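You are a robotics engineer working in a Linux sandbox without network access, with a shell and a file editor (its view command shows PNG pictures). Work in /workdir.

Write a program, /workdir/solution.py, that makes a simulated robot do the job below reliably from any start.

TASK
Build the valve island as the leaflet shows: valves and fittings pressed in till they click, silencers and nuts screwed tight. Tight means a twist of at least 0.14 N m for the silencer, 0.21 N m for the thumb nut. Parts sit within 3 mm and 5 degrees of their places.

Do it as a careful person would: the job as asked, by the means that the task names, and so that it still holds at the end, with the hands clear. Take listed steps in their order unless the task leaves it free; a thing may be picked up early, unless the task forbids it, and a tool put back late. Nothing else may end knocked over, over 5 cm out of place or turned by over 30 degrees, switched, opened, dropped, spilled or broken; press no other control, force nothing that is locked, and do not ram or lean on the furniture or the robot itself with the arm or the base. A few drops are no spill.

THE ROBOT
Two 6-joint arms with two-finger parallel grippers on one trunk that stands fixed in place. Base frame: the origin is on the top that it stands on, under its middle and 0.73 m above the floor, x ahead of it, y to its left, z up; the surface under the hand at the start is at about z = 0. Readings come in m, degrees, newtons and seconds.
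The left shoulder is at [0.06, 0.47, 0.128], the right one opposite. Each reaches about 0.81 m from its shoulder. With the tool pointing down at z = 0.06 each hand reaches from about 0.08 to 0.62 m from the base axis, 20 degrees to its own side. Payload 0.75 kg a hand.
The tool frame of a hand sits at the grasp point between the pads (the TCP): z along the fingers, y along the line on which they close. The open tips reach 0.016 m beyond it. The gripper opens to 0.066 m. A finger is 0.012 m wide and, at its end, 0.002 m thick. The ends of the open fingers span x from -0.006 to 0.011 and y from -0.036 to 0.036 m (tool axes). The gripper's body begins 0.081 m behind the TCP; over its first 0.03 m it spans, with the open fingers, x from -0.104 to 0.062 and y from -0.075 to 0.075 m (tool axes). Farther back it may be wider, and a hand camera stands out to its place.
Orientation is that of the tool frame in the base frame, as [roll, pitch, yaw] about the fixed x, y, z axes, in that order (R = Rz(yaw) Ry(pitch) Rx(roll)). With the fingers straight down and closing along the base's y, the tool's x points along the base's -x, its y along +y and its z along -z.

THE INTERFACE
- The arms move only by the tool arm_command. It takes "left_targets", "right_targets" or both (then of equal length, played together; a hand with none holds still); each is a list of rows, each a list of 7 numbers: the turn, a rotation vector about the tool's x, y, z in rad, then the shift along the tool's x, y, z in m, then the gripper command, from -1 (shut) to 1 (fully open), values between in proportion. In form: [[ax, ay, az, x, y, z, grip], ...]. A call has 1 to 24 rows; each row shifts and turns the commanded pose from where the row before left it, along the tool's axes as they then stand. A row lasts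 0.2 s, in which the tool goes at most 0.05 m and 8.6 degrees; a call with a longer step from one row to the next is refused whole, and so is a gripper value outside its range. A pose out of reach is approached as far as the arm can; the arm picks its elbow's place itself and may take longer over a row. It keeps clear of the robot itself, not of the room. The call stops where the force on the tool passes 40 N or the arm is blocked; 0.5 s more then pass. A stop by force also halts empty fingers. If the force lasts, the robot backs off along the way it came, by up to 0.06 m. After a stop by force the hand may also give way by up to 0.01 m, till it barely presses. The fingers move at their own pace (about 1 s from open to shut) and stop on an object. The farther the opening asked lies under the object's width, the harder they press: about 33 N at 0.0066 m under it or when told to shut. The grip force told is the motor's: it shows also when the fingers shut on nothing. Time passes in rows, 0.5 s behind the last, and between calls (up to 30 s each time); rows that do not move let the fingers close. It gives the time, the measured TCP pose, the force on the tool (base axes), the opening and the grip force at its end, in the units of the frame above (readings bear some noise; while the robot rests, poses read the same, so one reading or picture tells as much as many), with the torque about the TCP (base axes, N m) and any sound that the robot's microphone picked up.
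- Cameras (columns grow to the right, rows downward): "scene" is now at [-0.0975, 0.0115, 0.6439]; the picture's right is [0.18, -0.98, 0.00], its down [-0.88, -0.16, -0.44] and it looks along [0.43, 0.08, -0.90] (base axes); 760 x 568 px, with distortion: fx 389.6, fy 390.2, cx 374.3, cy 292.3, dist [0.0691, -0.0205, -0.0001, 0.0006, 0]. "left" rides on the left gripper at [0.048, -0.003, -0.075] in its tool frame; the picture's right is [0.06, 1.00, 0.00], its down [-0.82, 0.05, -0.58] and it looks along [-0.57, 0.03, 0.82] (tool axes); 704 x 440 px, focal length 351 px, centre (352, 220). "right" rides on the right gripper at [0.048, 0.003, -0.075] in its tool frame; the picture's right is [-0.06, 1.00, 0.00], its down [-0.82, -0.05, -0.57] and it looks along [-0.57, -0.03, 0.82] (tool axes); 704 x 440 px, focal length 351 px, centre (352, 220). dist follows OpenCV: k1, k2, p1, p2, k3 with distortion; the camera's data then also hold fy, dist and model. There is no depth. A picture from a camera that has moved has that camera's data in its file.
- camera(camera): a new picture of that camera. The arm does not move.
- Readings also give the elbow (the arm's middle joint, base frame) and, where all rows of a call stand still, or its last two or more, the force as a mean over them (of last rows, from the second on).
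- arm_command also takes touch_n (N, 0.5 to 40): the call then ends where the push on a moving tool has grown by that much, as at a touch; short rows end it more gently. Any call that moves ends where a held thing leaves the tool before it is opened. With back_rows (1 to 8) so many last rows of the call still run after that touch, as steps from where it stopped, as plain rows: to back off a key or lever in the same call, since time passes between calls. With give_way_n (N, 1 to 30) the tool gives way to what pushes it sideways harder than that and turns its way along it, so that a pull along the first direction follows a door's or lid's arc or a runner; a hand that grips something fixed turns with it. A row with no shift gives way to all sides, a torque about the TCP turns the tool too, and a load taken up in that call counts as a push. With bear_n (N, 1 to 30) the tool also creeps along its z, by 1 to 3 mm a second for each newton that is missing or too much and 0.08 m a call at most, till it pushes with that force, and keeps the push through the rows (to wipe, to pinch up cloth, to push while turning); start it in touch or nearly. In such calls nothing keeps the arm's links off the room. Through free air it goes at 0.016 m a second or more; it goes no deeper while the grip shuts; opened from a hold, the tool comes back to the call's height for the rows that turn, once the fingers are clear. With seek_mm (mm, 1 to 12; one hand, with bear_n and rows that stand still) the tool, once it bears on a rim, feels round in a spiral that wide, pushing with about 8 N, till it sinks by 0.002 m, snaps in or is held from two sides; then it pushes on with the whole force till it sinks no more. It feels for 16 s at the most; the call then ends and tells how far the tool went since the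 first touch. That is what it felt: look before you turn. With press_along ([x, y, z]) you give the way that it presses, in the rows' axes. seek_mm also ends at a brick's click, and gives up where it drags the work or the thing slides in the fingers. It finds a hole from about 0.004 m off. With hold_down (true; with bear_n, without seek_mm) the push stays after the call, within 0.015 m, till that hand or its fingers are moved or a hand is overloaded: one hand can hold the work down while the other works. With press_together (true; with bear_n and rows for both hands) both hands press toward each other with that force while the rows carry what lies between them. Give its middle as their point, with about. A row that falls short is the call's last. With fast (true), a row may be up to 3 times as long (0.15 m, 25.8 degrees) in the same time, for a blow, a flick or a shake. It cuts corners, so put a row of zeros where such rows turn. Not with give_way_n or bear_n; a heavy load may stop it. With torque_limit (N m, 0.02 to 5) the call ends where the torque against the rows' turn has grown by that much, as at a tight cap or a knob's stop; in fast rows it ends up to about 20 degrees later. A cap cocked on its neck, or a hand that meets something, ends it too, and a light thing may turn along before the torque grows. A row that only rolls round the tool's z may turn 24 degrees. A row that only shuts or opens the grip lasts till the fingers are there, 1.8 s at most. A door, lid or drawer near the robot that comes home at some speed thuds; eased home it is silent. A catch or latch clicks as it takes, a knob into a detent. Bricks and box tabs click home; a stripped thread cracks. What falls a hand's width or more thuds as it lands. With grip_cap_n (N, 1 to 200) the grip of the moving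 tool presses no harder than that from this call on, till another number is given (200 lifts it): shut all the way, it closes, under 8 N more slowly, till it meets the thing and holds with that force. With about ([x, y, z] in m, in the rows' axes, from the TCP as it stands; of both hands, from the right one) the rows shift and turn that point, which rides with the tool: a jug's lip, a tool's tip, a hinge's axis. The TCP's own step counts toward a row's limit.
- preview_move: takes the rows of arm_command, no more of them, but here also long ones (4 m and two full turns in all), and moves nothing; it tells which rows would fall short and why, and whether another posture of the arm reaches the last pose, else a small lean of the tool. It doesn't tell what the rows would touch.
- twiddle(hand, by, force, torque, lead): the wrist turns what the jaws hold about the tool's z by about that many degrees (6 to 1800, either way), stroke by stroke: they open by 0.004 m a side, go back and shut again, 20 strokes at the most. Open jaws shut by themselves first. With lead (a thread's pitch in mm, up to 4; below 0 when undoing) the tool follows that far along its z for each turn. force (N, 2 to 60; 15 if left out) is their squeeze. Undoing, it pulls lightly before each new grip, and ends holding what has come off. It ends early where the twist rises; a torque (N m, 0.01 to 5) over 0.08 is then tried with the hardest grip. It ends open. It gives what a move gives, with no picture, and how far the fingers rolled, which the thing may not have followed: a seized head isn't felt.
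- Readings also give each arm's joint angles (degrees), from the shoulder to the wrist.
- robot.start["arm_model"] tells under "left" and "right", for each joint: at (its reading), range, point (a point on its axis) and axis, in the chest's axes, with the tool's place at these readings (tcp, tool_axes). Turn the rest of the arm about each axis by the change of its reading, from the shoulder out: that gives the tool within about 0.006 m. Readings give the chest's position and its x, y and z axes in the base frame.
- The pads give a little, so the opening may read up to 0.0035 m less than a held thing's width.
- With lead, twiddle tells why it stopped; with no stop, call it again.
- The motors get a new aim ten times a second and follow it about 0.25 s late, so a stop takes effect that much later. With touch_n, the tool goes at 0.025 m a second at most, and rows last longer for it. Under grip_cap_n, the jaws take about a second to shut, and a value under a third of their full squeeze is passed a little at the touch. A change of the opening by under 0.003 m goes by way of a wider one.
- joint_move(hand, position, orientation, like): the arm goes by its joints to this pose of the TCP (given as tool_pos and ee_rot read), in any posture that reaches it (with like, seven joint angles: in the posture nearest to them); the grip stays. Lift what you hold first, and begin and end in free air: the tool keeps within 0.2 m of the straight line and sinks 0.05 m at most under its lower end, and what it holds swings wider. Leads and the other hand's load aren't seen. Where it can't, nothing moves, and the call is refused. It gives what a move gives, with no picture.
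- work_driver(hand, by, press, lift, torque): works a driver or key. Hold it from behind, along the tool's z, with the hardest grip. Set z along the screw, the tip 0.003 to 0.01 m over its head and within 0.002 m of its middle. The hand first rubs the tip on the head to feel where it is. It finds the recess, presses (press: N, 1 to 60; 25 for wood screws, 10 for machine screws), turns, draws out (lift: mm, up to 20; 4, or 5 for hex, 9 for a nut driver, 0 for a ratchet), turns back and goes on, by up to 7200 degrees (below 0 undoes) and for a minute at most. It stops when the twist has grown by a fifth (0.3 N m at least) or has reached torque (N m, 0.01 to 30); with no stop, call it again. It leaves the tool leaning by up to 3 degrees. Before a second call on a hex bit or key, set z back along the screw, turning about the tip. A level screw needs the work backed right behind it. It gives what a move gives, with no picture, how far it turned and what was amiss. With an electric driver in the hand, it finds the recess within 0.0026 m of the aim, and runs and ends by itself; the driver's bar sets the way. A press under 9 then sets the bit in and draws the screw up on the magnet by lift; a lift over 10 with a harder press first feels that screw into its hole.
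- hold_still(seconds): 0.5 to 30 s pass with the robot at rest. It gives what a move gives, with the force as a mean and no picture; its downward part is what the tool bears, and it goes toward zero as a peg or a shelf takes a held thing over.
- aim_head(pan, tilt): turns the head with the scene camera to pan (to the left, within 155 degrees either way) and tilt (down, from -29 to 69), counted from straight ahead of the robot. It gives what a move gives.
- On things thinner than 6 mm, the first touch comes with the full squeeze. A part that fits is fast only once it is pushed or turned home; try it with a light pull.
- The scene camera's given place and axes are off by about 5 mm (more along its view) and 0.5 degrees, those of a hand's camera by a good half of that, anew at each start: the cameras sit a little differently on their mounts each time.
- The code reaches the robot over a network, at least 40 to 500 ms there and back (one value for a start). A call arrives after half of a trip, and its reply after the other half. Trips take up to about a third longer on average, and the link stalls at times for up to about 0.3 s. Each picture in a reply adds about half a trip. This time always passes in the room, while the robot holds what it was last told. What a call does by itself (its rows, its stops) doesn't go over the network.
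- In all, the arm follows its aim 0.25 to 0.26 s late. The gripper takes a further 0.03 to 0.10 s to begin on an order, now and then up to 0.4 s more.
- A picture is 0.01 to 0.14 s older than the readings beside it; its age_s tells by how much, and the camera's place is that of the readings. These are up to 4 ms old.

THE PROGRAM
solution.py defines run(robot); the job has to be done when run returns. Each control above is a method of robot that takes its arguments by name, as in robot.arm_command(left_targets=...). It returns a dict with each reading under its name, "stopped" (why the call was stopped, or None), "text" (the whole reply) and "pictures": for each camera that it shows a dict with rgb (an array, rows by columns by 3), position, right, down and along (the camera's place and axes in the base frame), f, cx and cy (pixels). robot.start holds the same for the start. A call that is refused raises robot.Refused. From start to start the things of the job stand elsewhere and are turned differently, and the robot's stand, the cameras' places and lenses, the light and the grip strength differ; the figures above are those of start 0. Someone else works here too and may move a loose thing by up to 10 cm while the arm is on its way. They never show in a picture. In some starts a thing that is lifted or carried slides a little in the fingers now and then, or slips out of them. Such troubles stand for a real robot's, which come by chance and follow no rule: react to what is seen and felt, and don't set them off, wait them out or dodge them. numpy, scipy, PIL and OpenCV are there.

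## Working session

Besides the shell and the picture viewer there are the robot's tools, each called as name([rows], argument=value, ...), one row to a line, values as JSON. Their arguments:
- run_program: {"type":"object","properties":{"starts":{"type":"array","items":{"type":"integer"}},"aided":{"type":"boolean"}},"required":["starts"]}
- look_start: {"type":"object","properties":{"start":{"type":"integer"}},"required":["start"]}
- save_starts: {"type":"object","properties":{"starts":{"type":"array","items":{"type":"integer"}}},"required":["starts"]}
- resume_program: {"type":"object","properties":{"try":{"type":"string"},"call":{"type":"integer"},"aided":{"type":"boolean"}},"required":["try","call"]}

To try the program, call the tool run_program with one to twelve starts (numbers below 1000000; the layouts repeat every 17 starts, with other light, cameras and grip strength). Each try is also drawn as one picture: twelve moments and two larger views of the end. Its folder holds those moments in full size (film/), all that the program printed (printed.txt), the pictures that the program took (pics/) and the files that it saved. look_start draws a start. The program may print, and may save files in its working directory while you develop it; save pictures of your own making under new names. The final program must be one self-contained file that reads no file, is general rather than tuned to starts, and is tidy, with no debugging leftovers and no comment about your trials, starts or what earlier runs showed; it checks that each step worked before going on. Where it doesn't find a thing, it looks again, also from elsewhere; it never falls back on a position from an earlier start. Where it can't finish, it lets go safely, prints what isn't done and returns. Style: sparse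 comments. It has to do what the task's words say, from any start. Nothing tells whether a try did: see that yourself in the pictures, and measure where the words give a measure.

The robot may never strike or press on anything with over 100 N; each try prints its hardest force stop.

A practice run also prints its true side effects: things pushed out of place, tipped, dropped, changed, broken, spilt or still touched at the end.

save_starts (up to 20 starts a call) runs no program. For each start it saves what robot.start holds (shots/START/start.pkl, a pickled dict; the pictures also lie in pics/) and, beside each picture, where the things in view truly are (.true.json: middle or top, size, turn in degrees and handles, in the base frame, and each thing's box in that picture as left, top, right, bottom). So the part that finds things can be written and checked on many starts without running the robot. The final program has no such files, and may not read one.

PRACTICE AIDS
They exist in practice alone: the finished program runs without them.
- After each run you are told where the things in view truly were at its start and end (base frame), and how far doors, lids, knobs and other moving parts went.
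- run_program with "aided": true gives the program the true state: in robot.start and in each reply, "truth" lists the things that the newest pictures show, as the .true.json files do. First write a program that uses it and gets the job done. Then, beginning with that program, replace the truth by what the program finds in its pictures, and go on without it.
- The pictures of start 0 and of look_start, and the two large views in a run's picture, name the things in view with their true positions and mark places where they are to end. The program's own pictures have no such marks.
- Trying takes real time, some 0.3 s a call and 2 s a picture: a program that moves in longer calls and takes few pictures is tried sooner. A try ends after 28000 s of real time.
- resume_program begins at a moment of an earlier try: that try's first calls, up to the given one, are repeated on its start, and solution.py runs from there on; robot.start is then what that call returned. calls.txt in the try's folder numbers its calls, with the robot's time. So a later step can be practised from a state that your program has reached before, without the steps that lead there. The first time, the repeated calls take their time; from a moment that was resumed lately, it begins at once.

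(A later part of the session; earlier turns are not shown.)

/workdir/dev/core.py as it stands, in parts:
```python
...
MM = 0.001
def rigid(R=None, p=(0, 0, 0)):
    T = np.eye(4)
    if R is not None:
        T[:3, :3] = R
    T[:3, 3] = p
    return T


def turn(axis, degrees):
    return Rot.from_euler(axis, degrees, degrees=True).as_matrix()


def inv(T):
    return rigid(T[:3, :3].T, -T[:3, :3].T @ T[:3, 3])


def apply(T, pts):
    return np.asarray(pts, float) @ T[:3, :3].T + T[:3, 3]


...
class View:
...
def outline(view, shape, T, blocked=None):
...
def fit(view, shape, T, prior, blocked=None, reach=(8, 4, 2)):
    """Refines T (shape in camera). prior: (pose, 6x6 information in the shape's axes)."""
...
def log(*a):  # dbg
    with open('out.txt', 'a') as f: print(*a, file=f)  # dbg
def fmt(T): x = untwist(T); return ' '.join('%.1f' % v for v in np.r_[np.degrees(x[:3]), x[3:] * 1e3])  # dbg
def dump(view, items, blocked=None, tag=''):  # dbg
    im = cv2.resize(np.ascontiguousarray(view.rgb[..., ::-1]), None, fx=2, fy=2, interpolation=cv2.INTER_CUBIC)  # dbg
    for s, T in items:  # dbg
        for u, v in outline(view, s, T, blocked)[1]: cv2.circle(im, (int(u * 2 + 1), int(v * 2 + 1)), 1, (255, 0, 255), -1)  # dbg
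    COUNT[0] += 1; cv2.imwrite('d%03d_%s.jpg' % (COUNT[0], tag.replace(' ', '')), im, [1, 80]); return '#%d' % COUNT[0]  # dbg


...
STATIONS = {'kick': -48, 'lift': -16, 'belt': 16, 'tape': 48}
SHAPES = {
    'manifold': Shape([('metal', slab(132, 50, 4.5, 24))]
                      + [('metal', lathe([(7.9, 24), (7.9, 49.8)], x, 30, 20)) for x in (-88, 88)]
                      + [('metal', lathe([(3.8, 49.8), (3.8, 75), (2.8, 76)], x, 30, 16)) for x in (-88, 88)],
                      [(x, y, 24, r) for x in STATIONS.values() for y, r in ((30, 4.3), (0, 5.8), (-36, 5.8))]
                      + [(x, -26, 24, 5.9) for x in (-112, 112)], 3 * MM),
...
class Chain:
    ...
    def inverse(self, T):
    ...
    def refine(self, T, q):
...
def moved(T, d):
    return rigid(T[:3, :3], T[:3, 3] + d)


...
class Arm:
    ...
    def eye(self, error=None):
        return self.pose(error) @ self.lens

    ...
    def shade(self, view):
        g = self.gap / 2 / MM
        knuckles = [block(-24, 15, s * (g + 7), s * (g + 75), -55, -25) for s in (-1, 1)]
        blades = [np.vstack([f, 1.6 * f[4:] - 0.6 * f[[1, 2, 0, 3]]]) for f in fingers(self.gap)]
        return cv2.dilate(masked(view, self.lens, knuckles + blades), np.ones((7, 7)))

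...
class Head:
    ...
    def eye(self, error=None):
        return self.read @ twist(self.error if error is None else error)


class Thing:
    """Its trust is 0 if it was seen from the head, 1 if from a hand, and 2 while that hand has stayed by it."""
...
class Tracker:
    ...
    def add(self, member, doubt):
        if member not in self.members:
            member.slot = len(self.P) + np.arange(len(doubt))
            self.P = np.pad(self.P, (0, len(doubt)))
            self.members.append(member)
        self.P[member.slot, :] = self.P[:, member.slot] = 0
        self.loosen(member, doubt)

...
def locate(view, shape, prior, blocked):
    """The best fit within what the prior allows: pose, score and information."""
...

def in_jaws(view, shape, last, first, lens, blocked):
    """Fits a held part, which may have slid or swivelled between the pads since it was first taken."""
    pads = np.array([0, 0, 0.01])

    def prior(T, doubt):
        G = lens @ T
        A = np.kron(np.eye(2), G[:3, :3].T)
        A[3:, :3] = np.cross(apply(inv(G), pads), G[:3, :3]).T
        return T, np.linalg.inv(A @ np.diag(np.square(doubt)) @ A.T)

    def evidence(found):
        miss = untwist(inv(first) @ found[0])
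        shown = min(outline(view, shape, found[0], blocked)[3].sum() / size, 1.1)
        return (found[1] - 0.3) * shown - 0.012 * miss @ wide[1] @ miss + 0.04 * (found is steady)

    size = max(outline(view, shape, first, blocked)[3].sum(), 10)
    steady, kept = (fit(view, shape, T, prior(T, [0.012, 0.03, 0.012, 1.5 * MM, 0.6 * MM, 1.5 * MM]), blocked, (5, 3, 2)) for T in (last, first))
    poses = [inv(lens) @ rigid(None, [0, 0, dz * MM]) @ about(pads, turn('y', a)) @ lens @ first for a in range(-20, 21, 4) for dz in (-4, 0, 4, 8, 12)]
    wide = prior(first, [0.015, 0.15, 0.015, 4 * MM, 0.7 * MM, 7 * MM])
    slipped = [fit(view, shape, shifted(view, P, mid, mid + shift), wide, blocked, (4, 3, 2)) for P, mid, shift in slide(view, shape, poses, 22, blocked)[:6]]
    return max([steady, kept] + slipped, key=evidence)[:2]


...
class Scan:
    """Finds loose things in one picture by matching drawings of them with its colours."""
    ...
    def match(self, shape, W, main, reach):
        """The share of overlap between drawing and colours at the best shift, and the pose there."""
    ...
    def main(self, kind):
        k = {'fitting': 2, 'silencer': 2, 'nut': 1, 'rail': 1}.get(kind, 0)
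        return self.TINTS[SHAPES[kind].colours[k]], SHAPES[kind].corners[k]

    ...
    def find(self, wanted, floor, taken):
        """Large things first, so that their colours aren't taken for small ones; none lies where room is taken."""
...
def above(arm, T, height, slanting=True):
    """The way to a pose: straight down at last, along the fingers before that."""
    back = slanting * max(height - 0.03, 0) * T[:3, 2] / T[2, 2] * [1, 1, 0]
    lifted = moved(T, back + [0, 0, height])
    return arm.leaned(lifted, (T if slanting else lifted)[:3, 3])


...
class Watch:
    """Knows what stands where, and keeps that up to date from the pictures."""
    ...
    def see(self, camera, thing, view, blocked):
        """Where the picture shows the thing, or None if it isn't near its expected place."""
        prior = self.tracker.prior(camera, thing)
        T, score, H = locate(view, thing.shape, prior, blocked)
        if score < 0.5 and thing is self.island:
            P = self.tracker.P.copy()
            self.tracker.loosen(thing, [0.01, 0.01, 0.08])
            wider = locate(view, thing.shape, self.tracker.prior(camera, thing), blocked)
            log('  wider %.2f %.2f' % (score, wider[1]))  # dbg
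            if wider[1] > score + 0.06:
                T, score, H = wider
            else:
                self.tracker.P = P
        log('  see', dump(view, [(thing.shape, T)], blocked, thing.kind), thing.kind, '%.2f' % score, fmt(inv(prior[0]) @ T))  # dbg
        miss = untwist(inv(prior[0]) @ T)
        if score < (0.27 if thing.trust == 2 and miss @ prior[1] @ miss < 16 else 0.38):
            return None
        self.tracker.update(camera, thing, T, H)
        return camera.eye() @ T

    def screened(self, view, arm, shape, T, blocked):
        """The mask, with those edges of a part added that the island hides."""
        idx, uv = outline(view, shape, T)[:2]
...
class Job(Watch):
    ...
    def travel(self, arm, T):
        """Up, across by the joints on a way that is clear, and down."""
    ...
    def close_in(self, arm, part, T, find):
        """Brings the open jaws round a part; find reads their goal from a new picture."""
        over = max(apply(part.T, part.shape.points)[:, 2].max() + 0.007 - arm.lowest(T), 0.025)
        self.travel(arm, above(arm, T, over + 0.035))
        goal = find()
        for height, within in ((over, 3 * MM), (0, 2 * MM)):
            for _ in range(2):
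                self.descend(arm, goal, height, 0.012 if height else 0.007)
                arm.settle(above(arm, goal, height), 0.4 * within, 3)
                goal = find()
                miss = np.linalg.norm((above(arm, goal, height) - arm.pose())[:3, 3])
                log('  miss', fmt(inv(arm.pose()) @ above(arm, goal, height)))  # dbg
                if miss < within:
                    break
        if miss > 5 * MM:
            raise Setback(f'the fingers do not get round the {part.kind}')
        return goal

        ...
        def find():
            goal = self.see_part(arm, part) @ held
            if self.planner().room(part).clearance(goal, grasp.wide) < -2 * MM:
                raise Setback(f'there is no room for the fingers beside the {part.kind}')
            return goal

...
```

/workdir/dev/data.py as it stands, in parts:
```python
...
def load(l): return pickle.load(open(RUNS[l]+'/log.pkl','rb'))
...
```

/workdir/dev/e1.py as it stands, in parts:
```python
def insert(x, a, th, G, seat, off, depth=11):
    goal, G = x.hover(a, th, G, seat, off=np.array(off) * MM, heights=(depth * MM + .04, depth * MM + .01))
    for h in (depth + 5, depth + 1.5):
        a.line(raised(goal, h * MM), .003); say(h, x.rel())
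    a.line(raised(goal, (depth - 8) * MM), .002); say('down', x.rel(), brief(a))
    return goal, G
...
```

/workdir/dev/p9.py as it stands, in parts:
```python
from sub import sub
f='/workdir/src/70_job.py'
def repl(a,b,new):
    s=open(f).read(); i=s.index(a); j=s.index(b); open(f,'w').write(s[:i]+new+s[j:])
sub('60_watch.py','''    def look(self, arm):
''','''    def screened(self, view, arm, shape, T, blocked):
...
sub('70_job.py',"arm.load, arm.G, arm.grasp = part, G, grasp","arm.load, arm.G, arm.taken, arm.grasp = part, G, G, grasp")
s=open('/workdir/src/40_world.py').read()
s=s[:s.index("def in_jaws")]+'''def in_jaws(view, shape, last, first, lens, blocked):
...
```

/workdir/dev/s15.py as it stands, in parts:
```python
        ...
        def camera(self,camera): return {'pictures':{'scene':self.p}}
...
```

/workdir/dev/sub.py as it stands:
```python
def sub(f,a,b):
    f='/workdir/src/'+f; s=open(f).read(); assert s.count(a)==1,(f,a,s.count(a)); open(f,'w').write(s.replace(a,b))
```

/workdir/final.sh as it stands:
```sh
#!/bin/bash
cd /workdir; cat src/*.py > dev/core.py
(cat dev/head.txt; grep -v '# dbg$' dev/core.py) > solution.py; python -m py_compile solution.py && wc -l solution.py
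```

View /workdir/v/a.png

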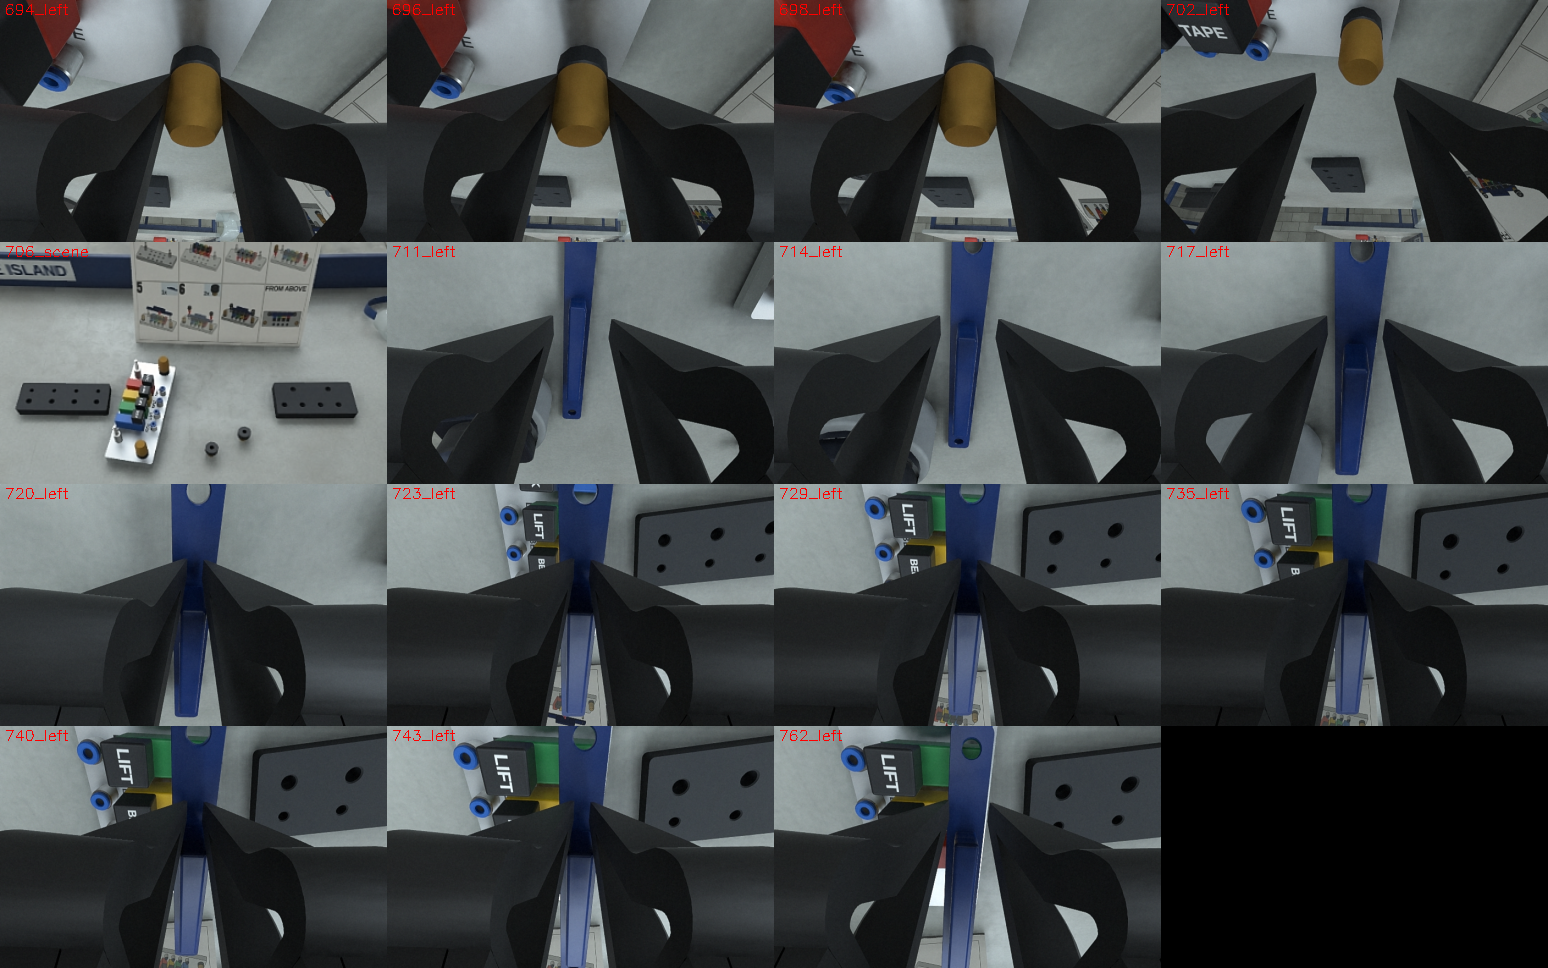

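```bash
cd /workdir && python - <<'EOF'
import sys,glob,json,pickle; sys.path.insert(0,'dev')
import core; from core import *
core.log=lambda *a:None; core.dump=lambda *a:''
def pic(f):
    p=json.load(open(f[:-4]+'.json')); p['rgb']=cv2.imread(f)[...,::-1].copy(); return p
class R:
    start=pickle.load(open('shots/6/start.pkl','rb'))
    def aim_head(self,**k): pass
w=Watch(R()); arm=w.arms[0]
rail=rigid(turn('z',79),[.1,.106,0]); M=rigid(turn('z',-10),[.355,.099,0])
for n in (711,714,717,720,723,729,735,740,743,762,768,774):
    v=View(pic('runs/041_start210/pics/%d_left.png'%n)); T=v.read@inv(arm.mount)
    print(n, 'in rail' if n<722 else 'in M', np.round(apply(inv(rail if n<722 else M),T[:3,3])*1e3), np.round(T[:3,2],2), np.round(T[:3,0],2))
EOF
```

```text
711 in rail [-13.  10.  89.] [-0.05 -0.04 -1.  ] [ 0.15  0.99 -0.04]
714 in rail [-15.  12.  55.] [-0.05 -0.04 -1.  ] [ 0.14  0.99 -0.04]
717 in rail [-15.  12.  27.] [-0.04 -0.04 -1.  ] [ 0.15  0.99 -0.04]
720 in rail [-13.  14.  56.] [-0.04 -0.03 -1.  ] [ 0.16  0.99 -0.04]
723 in M [ -9.  22. 147.] [-0.04 -0.07 -1.  ] [-0.99  0.16  0.03]
729 in M [ -2.  26. 124.] [-0.03 -0.06 -1.  ] [-0.99  0.16  0.02]
735 in M [ -1.  26. 108.] [-0.02 -0.05 -1.  ] [-0.99  0.15  0.01]
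740 in M [ -1.  27. 107.] [-0.02 -0.05 -1.  ] [-0.99  0.15  0.01]
743 in M [-2. 28. 96.] [-0.01 -0.05 -1.  ] [-0.99  0.15  0.  ]
762 in M [-1. 28. 98.] [-0.06 -0.04 -1.  ] [-0.99  0.15  0.05]
768 in M [  1.  32. 137.] [-0.03 -0.03 -1.  ] [-0.99  0.15  0.02]
774 in M [-0. 26. 99.] [-0.01 -0.06 -1.  ] [-0.99  0.14  0.01]
```

```bash
cd /workdir && cat > dev/s16.py <<'EOF'
import sys,glob,json,pickle; sys.path.insert(0,'dev')
import core; from core import *
core.log=lambda *a:None; core.dump=lambda *a:''
def pic(f):
    p=json.load(open(f[:-4]+'.json')); p['rgb']=cv2.imread(f)[...,::-1].copy(); return p
rail=rigid(turn('z',79),[.1,.106,0]); ims=[]
for n in ('706_scene','711_left','714_left','717_left'):
    v=View(pic('runs/041_start210/pics/%s.png'%n)); im=v.rgb[...,::-1].copy()
    for u,w in outline(v,SHAPES['rail'],inv(v.read)@rail)[1]: cv2.circle(im,(int(u),int(w)),0,(255,0,255),-1)
    ims.append(im[60:500,:704] if 'scene' in n else im)
cv2.imwrite('v/a.png',np.vstack([np.hstack(ims[:2]),np.hstack(ims[2:])]))
EOF
python dev/s16.py
```

```text
(no output)
```

View /workdir/v/a.png

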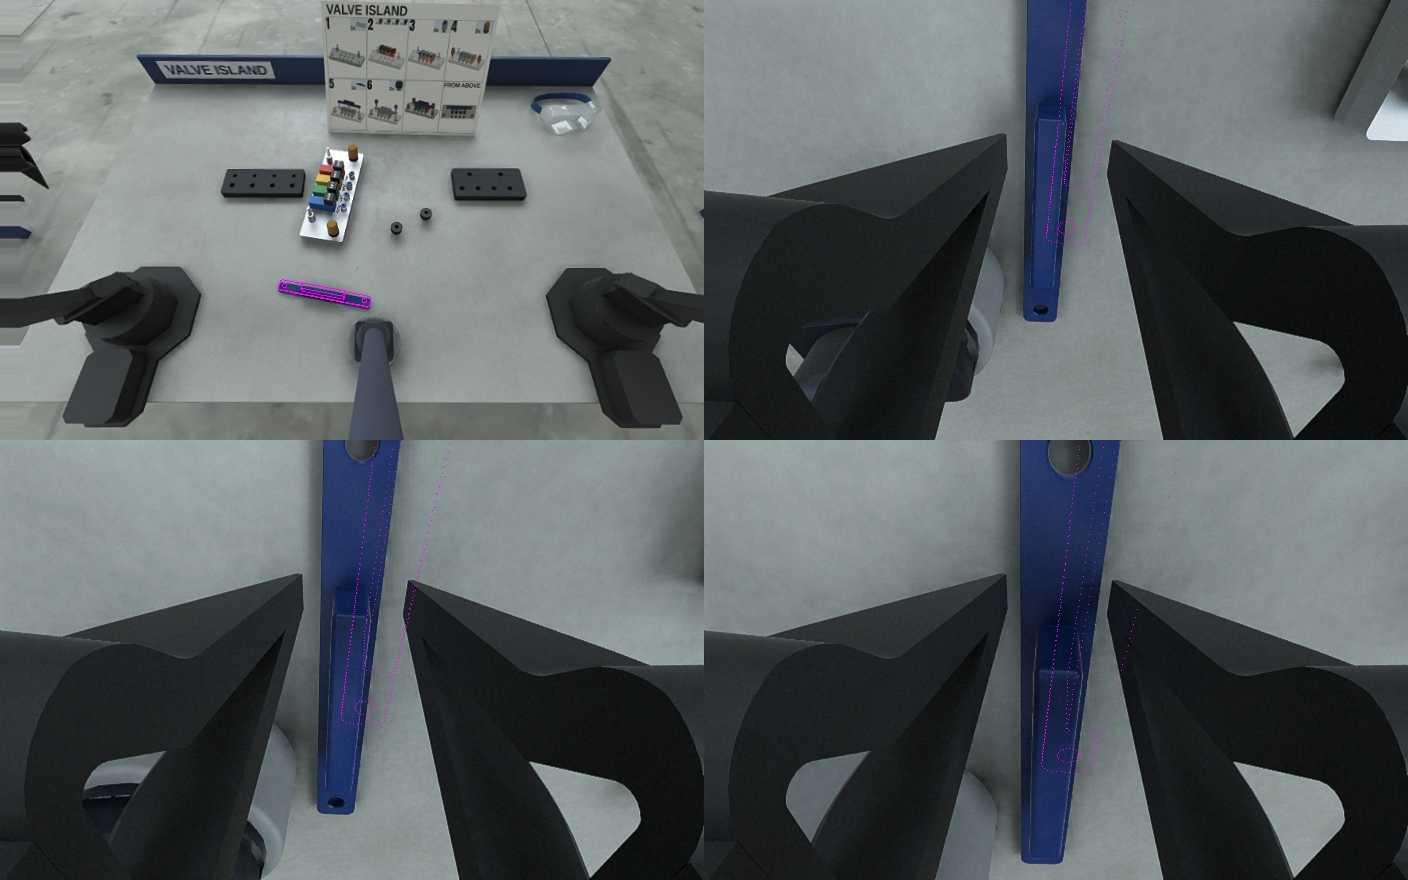

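```bash
cd /workdir && cat > dev/s17.py <<'EOF'
import sys,glob,json,pickle,time; sys.path.insert(0,'dev')
import core; from core import *
core.log=lambda *a:None; core.dump=lambda *a:''
def pic(f):
    p=json.load(open(f[:-4]+'.json')); p['rgb']=cv2.imread(f)[...,::-1].copy(); return p
RAIL={200:(.223,.328,84),201:(.3,.316,-104),202:(.036,.257,-8),203:(.163,.328,76),204:(.141,.251,-113),205:(.3,.409,78),206:(.067,.19,-31),207:(.261,.468,-74),208:(.156,.101,19),209:(.188,.029,140),210:(.1,.106,79),211:(.181,.217,-106)}
out=[]
for s,(x,y,a) in RAIL.items():
    class R:
        start=pickle.load(open('shots/%d/start.pkl'%(s%17),'rb'))
        def aim_head(self,**k): pass
    w=Watch(R()); W=rigid(turn('z',a),[x,y,0]); got=0
    for f in sorted(glob.glob('runs/041_start%d/pics/*.json'%s),key=lambda f:int(f.split('/')[-1].split('_')[0])):
        if 'scene' in f or int(f.split('/')[-1].split('_')[0])<500: continue
        arm=w.arms['right' in f]; p=json.load(open(f))
        T=rigid(Rot.from_matrix(np.column_stack([p['right'],p['down'],p['along']])).as_matrix(),p['position'])@inv(arm.mount)
        d=apply(inv(W),T[:3,3])
        if abs(d[0])<.07 and abs(d[1])<.05 and d[2]<.125 and got<3:
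            got+=1; v=View(pic(f[:-5]+'.png')); arm.gap=.027; b=arm.shade(v)
            T0=inv(v.read)@W; prior=T0,np.diag(1/np.square([.05,.05,.07,.012,.015,.012]))
            T1,sc,_=locate(v,SHAPES['rail'],prior,b)
            out.append((s,f,T1,b))
            print(s,f.split('/')[-1],np.round(d*1e3),'%.2f'%sc,flush=True)
pickle.dump(out,open('dev/rails.pkl','wb'))
EOF
timeout 550 python dev/s17.py
```

```text
200 675_left.json [-5.  4. 87.] 0.77
200 677_left.json [ 2.  2. 53.] 0.80
200 680_left.json [ 2.  1. 25.] 0.81
201 760_left.json [ 3. -4. 89.] 0.77
201 762_left.json [ 6. -2. 54.] 0.83
201 764_left.json [ 4. -2. 27.] 0.83
202 768_left.json [-0. -7. 88.] 0.75
202 770_left.json [ 3. -7. 54.] 0.78
202 772_left.json [ 2. -6. 26.] 0.78
203 947_left.json [-13.   0.  86.] 0.72
203 949_left.json [-2. -0. 53.] 0.73
203 954_left.json [-4. -2. 26.] 0.74
204 663_left.json [ 3. -9. 90.] 0.71
204 665_left.json [ 3. -3. 55.] 0.78
204 668_left.json [ 4. -4. 28.] 0.77
205 816_left.json [-6.  0. 87.] 0.67
205 818_left.json [-8.  0. 52.] 0.72
205 823_left.json [-7. -2. 27.] 0.70
206 779_left.json [ 5.  3. 88.] 0.27
207 781_left.json [12. -4. 90.] 0.74
207 783_left.json [ 8.  0. 53.] 0.72
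207 787_left.json [ 5. -0. 27.] 0.73
208 743_right.json [-6. -7. 87.] 0.75
208 748_right.json [ 5. -7. 49.] 0.76
208 750_right.json [ 5. -5. 52.] 0.77
209 1178_left.json [-16.  -2.  86.] 0.74
209 1183_left.json [-11.  -2.  53.] 0.75
209 1187_left.json [-9. -2. 23.] 0.74
210 711_left.json [-13.  10.  89.] 0.53
210 714_left.json [-15.  12.  55.] 0.55
210 717_left.json [-15.  12.  27.] 0.52
211 708_left.json [ 2. -6. 88.] 0.69
211 710_left.json [ 5. -2. 52.] 0.82
211 715_left.json [ 5. -2. 26.] 0.78
```

```bash
cd /workdir && cat > dev/s18.py <<'EOF'
import sys,glob,json,pickle,time; sys.path.insert(0,'dev')
import core; from core import *
def pic(f):
    p=json.load(open(f[:-4]+'.json')); p['rgb']=cv2.imread(f)[...,::-1].copy(); return p
S=SHAPES['rail']
for s,f,T1,b in pickle.load(open('dev/rails.pkl','rb')):
    if s==206: continue
    v=View(pic(f[:-5]+'.png')); t=time.time()
    info=np.diag(1/np.square([.02,.02,.02,.004,.002,.002]))
    res=[]
    for dx in np.arange(-.105,.106,.007):
        T=T1@rigid(None,[dx,0,0]); T2,sc,_=fit(v,S,T,(T,info),b,(6,3,2)); res.append((sc,(inv(T1)@T2)[0,3]*1e3))
    best=max(res); far=max(r for r in res if abs(r[1]-best[1])>8)
    print(s,f.split('/')[-1][:-5],'best %.2f at %.0f; next %.2f at %.0f'%(*best,*far),'%.1fs'%(time.time()-t),flush=True)
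EOF
timeout 550 python dev/s18.py
```

```text
200 675_left best 0.77 at -0; next 0.68 at -35 0.2s
200 677_left best 0.80 at -0; next 0.68 at -28 0.2s
200 680_left best 0.81 at -0; next 0.70 at -8 0.2s
201 760_left best 0.77 at 0; next 0.67 at -11 0.2s
201 762_left best 0.84 at 0; next 0.72 at -12 0.2s
201 764_left best 0.83 at -0; next 0.71 at -13 0.2s
202 768_left best 0.75 at -0; next 0.65 at -40 0.2s
202 770_left best 0.78 at -0; next 0.64 at -12 0.2s
202 772_left best 0.78 at -0; next 0.65 at -13 0.2s
203 947_left best 0.72 at 0; next 0.66 at 32 0.2s
203 949_left best 0.73 at 0; next 0.69 at 43 0.2s
203 954_left best 0.74 at 0; next 0.67 at -22 0.2s
204 663_left best 0.72 at 0; next 0.62 at -11 0.2s
204 665_left best 0.79 at 0; next 0.70 at -12 0.2s
204 668_left best 0.78 at 0; next 0.68 at -13 0.2s
205 816_left best 0.67 at 0; next 0.61 at 11 0.2s
205 818_left best 0.72 at 0; next 0.66 at 12 0.2s
205 823_left best 0.70 at 0; next 0.60 at 14 0.2s
207 781_left best 0.76 at -0; next 0.69 at -8 0.2s
207 783_left best 0.74 at 0; next 0.65 at -12 0.2s
207 787_left best 0.75 at 0; next 0.65 at -15 0.2s
208 743_right best 0.75 at -0; next 0.63 at -13 0.1s
208 748_right best 0.75 at -0; next 0.63 at -8 0.1s
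208 750_right best 0.77 at -0; next 0.63 at -14 0.2s
209 1178_left best 0.74 at 1; next 0.67 at 13 0.2s
209 1183_left best 0.75 at -0; next 0.68 at 36 0.2s
209 1187_left best 0.75 at 0; next 0.71 at -14 0.1s
210 711_left best 0.72 at -55; next 0.62 at -42 0.2s
210 714_left best 0.65 at -48; next 0.60 at -35 0.2s
210 717_left best 0.70 at -56; next 0.56 at -42 0.2s
211 708_left best 0.70 at -0; next 0.64 at -12 0.2s
211 710_left best 0.82 at -0; next 0.71 at -12 0.2s
211 715_left best 0.78 at -0; next 0.68 at -16 0.2s
```

```bash
cd /workdir && cat > dev/s19.py <<'EOF'
import sys,glob,json,pickle,time; sys.path.insert(0,'dev')
import core; from core import *
core.log=lambda *a:None; core.dump=lambda *a:''
def pic(f):
    p=json.load(open(f[:-4]+'.json')); p['rgb']=cv2.imread(f)[...,::-1].copy(); return p
V={200:dict(kick=(.181,.17,-97),lift=(.461,.172,56),belt=(.42,.27,-7),tape=(.426,-.033,34)),
204:dict(kick=(.444,.191,28),lift=(.243,.377,-45),belt=(.391,.016,30),tape=(.205,.455,31)),
206:dict(kick=(.282,.135,-17),lift=(.425,.302,179),belt=(.344,.072,-1),tape=(.218,.336,64)),
209:dict(kick=(.289,.176,-51),lift=(.16,.172,142),belt=(.324,.455,27),tape=(.51,.222,-63))}
for s,vs in V.items():
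    class R:
        start=pickle.load(open('shots/%d/start.pkl'%(s%17),'rb'))
        def aim_head(self,**k): pass
    w=Watch(R())
    for kind,(x,y,a) in vs.items():
      W=rigid(turn('z',a),[x,y,0]); got=0; S=SHAPES[kind]
      for f in sorted(glob.glob('runs/041_start%d/pics/*.json'%s),key=lambda f:int(f.split('/')[-1].split('_')[0])):
        if 'scene' in f or not 10<int(f.split('/')[-1].split('_')[0])<300: continue
        arm=w.arms['right' in f]; p=json.load(open(f))
        T=rigid(Rot.from_matrix(np.column_stack([p['right'],p['down'],p['along']])).as_matrix(),p['position'])@inv(arm.mount)
        d=apply(inv(W),T[:3,3])
        if np.hypot(*d[:2])<.04 and d[2]<.15 and got<3:
            got+=1; v=View(pic(f[:-5]+'.png')); best=[]
            for g in (.0376,.066):
                arm.gap=g; m=arm.shade(v); best.append((v.img.mean(2)[m>0].mean(),g))
            arm.gap=min(best)[1]; b=arm.shade(v)
            T0=inv(v.read)@W; prior=T0,np.diag(1/np.square([.05,.05,.07,.012,.012,.012]))
            T1,sc,_=locate(v,S,prior,b)
            info=np.diag(1/np.square([.02,.02,.02,.002,.004,.002])); res=[]
            for dy in np.arange(-.049,.05,.007):
                T=T1@rigid(None,[0,dy,0]); T2,c,_=fit(v,S,T,(T,info),b,(6,3,2)); res.append((c,(inv(T1)@T2)[1,3]*1e3))
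            bs=max(res); far=max(r for r in res if abs(r[1]-bs[1])>8); txt=''
            if got==1:
                scan=Scan(v,v.read,b)
                for dy in (-.04,-.03,-.02,.02,.03,.04):
                    T2,c,_=locate(v,S,(T1@rigid(None,[0,dy,0]),np.diag(1/np.square([.012,.012,.06,.0055,.0055,.003]))),b); e=(inv(T1)@T2)[1,3]*1e3
                    ov=scan.match(S,v.read@T2,scan.main(kind)[0],1)[0]
                    if abs(e)>5 and c>.38 and ov>.55: txt+=' WRONG %.0f (%.2f %.2f)'%(e,c,ov)
            print(s,kind,got,'%.2f'%sc,'best %.2f at %.0f; next %.2f at %.0f'%(*bs,*far),txt,flush=True)
EOF
timeout 550 python dev/s19.py
```

```text
200 kick 1 0.76 best 0.76 at -0; next 0.44 at -10  WRONG -10 (0.44 0.77) WRONG 8 (0.46 0.79)
200 kick 2 0.72 best 0.72 at -0; next 0.39 at 13 
200 kick 3 0.73 best 0.74 at -0; next 0.40 at -14 
200 lift 1 0.68 best 0.69 at 0; next 0.36 at 14  WRONG 8 (0.39 0.79)
200 lift 2 0.69 best 0.69 at 0; next 0.37 at 13 
200 lift 3 0.64 best 0.65 at 0; next 0.33 at -14 
200 belt 1 0.82 best 0.82 at 0; next 0.45 at -8  WRONG -10 (0.43 0.80) WRONG 8 (0.50 0.81)
200 belt 2 0.79 best 0.80 at -0; next 0.45 at 13 
200 belt 3 0.74 best 0.74 at 0; next 0.41 at -14 
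200 tape 1 0.73 best 0.73 at 0; next 0.41 at 13  WRONG 8 (0.42 0.80)
200 tape 2 0.66 best 0.66 at 0; next 0.39 at 12 
200 tape 3 0.64 best 0.63 at 0; next 0.33 at -14 
204 kick 1 0.74 best 0.74 at 0; next 0.41 at -8  WRONG -12 (0.39 0.75) WRONG 8 (0.42 0.79)
204 kick 2 0.72 best 0.73 at 0; next 0.40 at 13 
204 kick 3 0.68 best 0.69 at -0; next 0.40 at -14 
204 lift 1 0.67 best 0.68 at -0; next 0.32 at 14 
204 lift 2 0.66 best 0.66 at -0; next 0.34 at 14 
204 lift 3 0.61 best 0.61 at -0; next 0.32 at -14 
204 belt 1 0.78 best 0.79 at -0; next 0.52 at 8  WRONG -10 (0.45 0.76) WRONG 8 (0.50 0.79)
204 belt 2 0.75 best 0.76 at 0; next 0.45 at -9 
204 belt 3 0.71 best 0.72 at -0; next 0.41 at -14 
204 tape 1 0.81 best 0.85 at -1; next 0.49 at -10  WRONG -10 (0.48 0.74) WRONG 8 (0.47 0.78)
204 tape 2 0.74 best 0.77 at -0; next 0.48 at 8 
204 tape 3 0.60 best 0.61 at -0; next 0.47 at -15 
206 kick 1 0.70 best 0.72 at 0; next 0.41 at -8  WRONG -9 (0.38 0.82) WRONG 8 (0.41 0.80)
206 kick 2 0.71 best 0.73 at 0; next 0.41 at -8 
206 kick 3 0.70 best 0.70 at 0; next 0.38 at -14 
206 lift 1 0.64 best 0.67 at 0; next 0.58 at -27  WRONG 7 (0.48 0.71)
206 lift 2 0.73 best 0.73 at -0; next 0.59 at -28 
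206 lift 3 0.38 best 0.42 at 1; next 0.34 at 12 
206 belt 1 0.84 best 0.84 at 0; next 0.53 at 13  WRONG -10 (0.53 0.73) WRONG 8 (0.57 0.77)
206 belt 2 0.87 best 0.87 at 0; next 0.49 at 23 
206 belt 3 0.66 best 0.67 at 0; next 0.46 at -13 
206 tape 1 0.68 best 0.69 at -0; next 0.50 at -10  WRONG -10 (0.49 0.73) WRONG 8 (0.53 0.81)
206 tape 2 0.75 best 0.75 at -0; next 0.46 at 23 
206 tape 3 0.61 best 0.61 at -0; next 0.36 at -14 
209 kick 1 0.76 best 0.76 at 0; next 0.42 at 13  WRONG -9 (0.40 0.81) WRONG 8 (0.44 0.80)
209 kick 2 0.75 best 0.76 at 0; next 0.44 at -8 
209 kick 3 0.72 best 0.72 at 0; next 0.40 at -14 
209 lift 1 0.70 best 0.73 at 0; next 0.49 at -8  WRONG -8 (0.47 0.81) WRONG 8 (0.47 0.79)
209 lift 2 0.70 best 0.72 at -0; next 0.48 at 13 
209 lift 3 0.63 best 0.64 at -0; next 0.36 at 13 
209 belt 1 0.75 best 0.76 at 0; next 0.41 at -9  WRONG -10 (0.40 0.80) WRONG 8 (0.45 0.83)
209 belt 2 0.70 best 0.71 at 0; next 0.41 at -9 
209 belt 3 0.69 best 0.70 at -0; next 0.36 at -15 
209 tape 1 0.78 best 0.79 at -0; next 0.44 at -8  WRONG -12 (0.46 0.72) WRONG 9 (0.41 0.76)
209 tape 2 0.79 best 0.79 at -0; next 0.51 at 8 
209 tape 3 0.63 best 0.65 at -0; next 0.46 at -14 
```

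```bash
cd /workdir && python - <<'EOF'
import sys,re; sys.path.insert(0,'dev')
from sub import sub
sub('40_world.py','''def in_jaws(view''','''def lengthwise(view, shape, T, blocked):
    """A long part fits fairly well even when slid along itself; gives the best pose on that line and its score."""
    size = np.ptp(shape.points, axis=0)
    axis = np.eye(3)[size[:2].argmax()]
    info = np.diag(1 / np.square([0.02, 0.02, 0.02, *(2 * MM * (1 + axis))]))
    starts = [T @ rigid(None, axis * d) for d in np.arange(-0.105, 0.106, 0.007) if abs(d) < 0.75 * size @ axis]
    return max((fit(view, shape, S, (S, info), blocked, (6, 3, 2))[:2] for S in starts), key=lambda found: found[1])


def in_jaws(view''')
sub('60_watch.py','''                self.tracker.P = P
''','''                self.tracker.P = P
        if thing.kind in (*STATIONS, 'rail'):
            S, better = lengthwise(view, thing.shape, T, blocked)
            if np.linalg.norm((S - T)[:3, 3]) > 6 * MM and better > max(score + 0.05, 0.55):
                log('  slid %.2f %.2f' % (score, better), fmt(inv(T) @ S))  # dbg
                thing.T = moved(thing.T, (camera.eye() @ S - thing.T)[:3, 3] * [1, 1, 0])
                self.tracker.add(thing, [0.005, 0.005, 0.06])
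                prior = self.tracker.prior(camera, thing)
                T, score, H = locate(view, thing.shape, prior, blocked)
''')
sub('70_job.py','''        goal = find()
        for height, within''','''        goal = find()
        if np.linalg.norm((goal - T)[:2, 3]) > 0.025:
            self.travel(arm, above(arm, goal, over + 0.035))
            goal = find()
        for height, within''')
EOF
./final.sh && python dev/unused.py && cat > dev/s20.py <<'EOF'
import sys,glob,json,pickle; sys.path.insert(0,'dev')
import core; from core import *
core.log=print; core.dump=lambda *a:''
def pic(f):
    p=json.load(open(f[:-4]+'.json')); p['rgb']=cv2.imread(f)[...,::-1].copy(); return p
class R:
    start=pickle.load(open('shots/6/start.pkl','rb'))
    def aim_head(self,**k): pass
for s,f,T1,b in pickle.load(open('dev/rails.pkl','rb')):
    if s!=210: continue
    w=Watch(R()); arm=w.arms[0]; v=View(pic(f[:-5]+'.png')); T=v.read@inv(arm.mount); arm.q=arm.chain.refine(T,arm.chain.inverse(T))
    part=Thing('rail',rigid(turn('z',79),[.1,.106,0])); w.tracker.add(part,[.005,.005,.06])
    W=w.see(arm,part,v,b); print(W if W is None else W[:3,3])
EOF
python dev/s20.py
```

```text
1828 solution.py
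unused def run
attrs set()
undefined set()
longest 160
  see  rail 0.56 2.4 5.7 2.0 -51.6 14.0 9.5
[ 0.1  0.1 -0. ]
  slid 0.48 0.65 0.2 0.5 -0.0 -48.7 0.0 0.1
  see  rail 0.69 2.0 2.9 2.1 -0.1 -0.4 8.8
[ 0.08  0.05 -0.  ]
  slid 0.49 0.70 -3.1 0.9 -0.1 -54.8 -0.2 0.2
  see  rail 0.67 1.7 2.9 2.4 -0.1 -0.0 8.3
[ 0.08  0.05 -0.  ]
```

```bash
cd /workdir && cp solution.py final_v2.py && cp -r src src_v2
```

```text
(no output)
```

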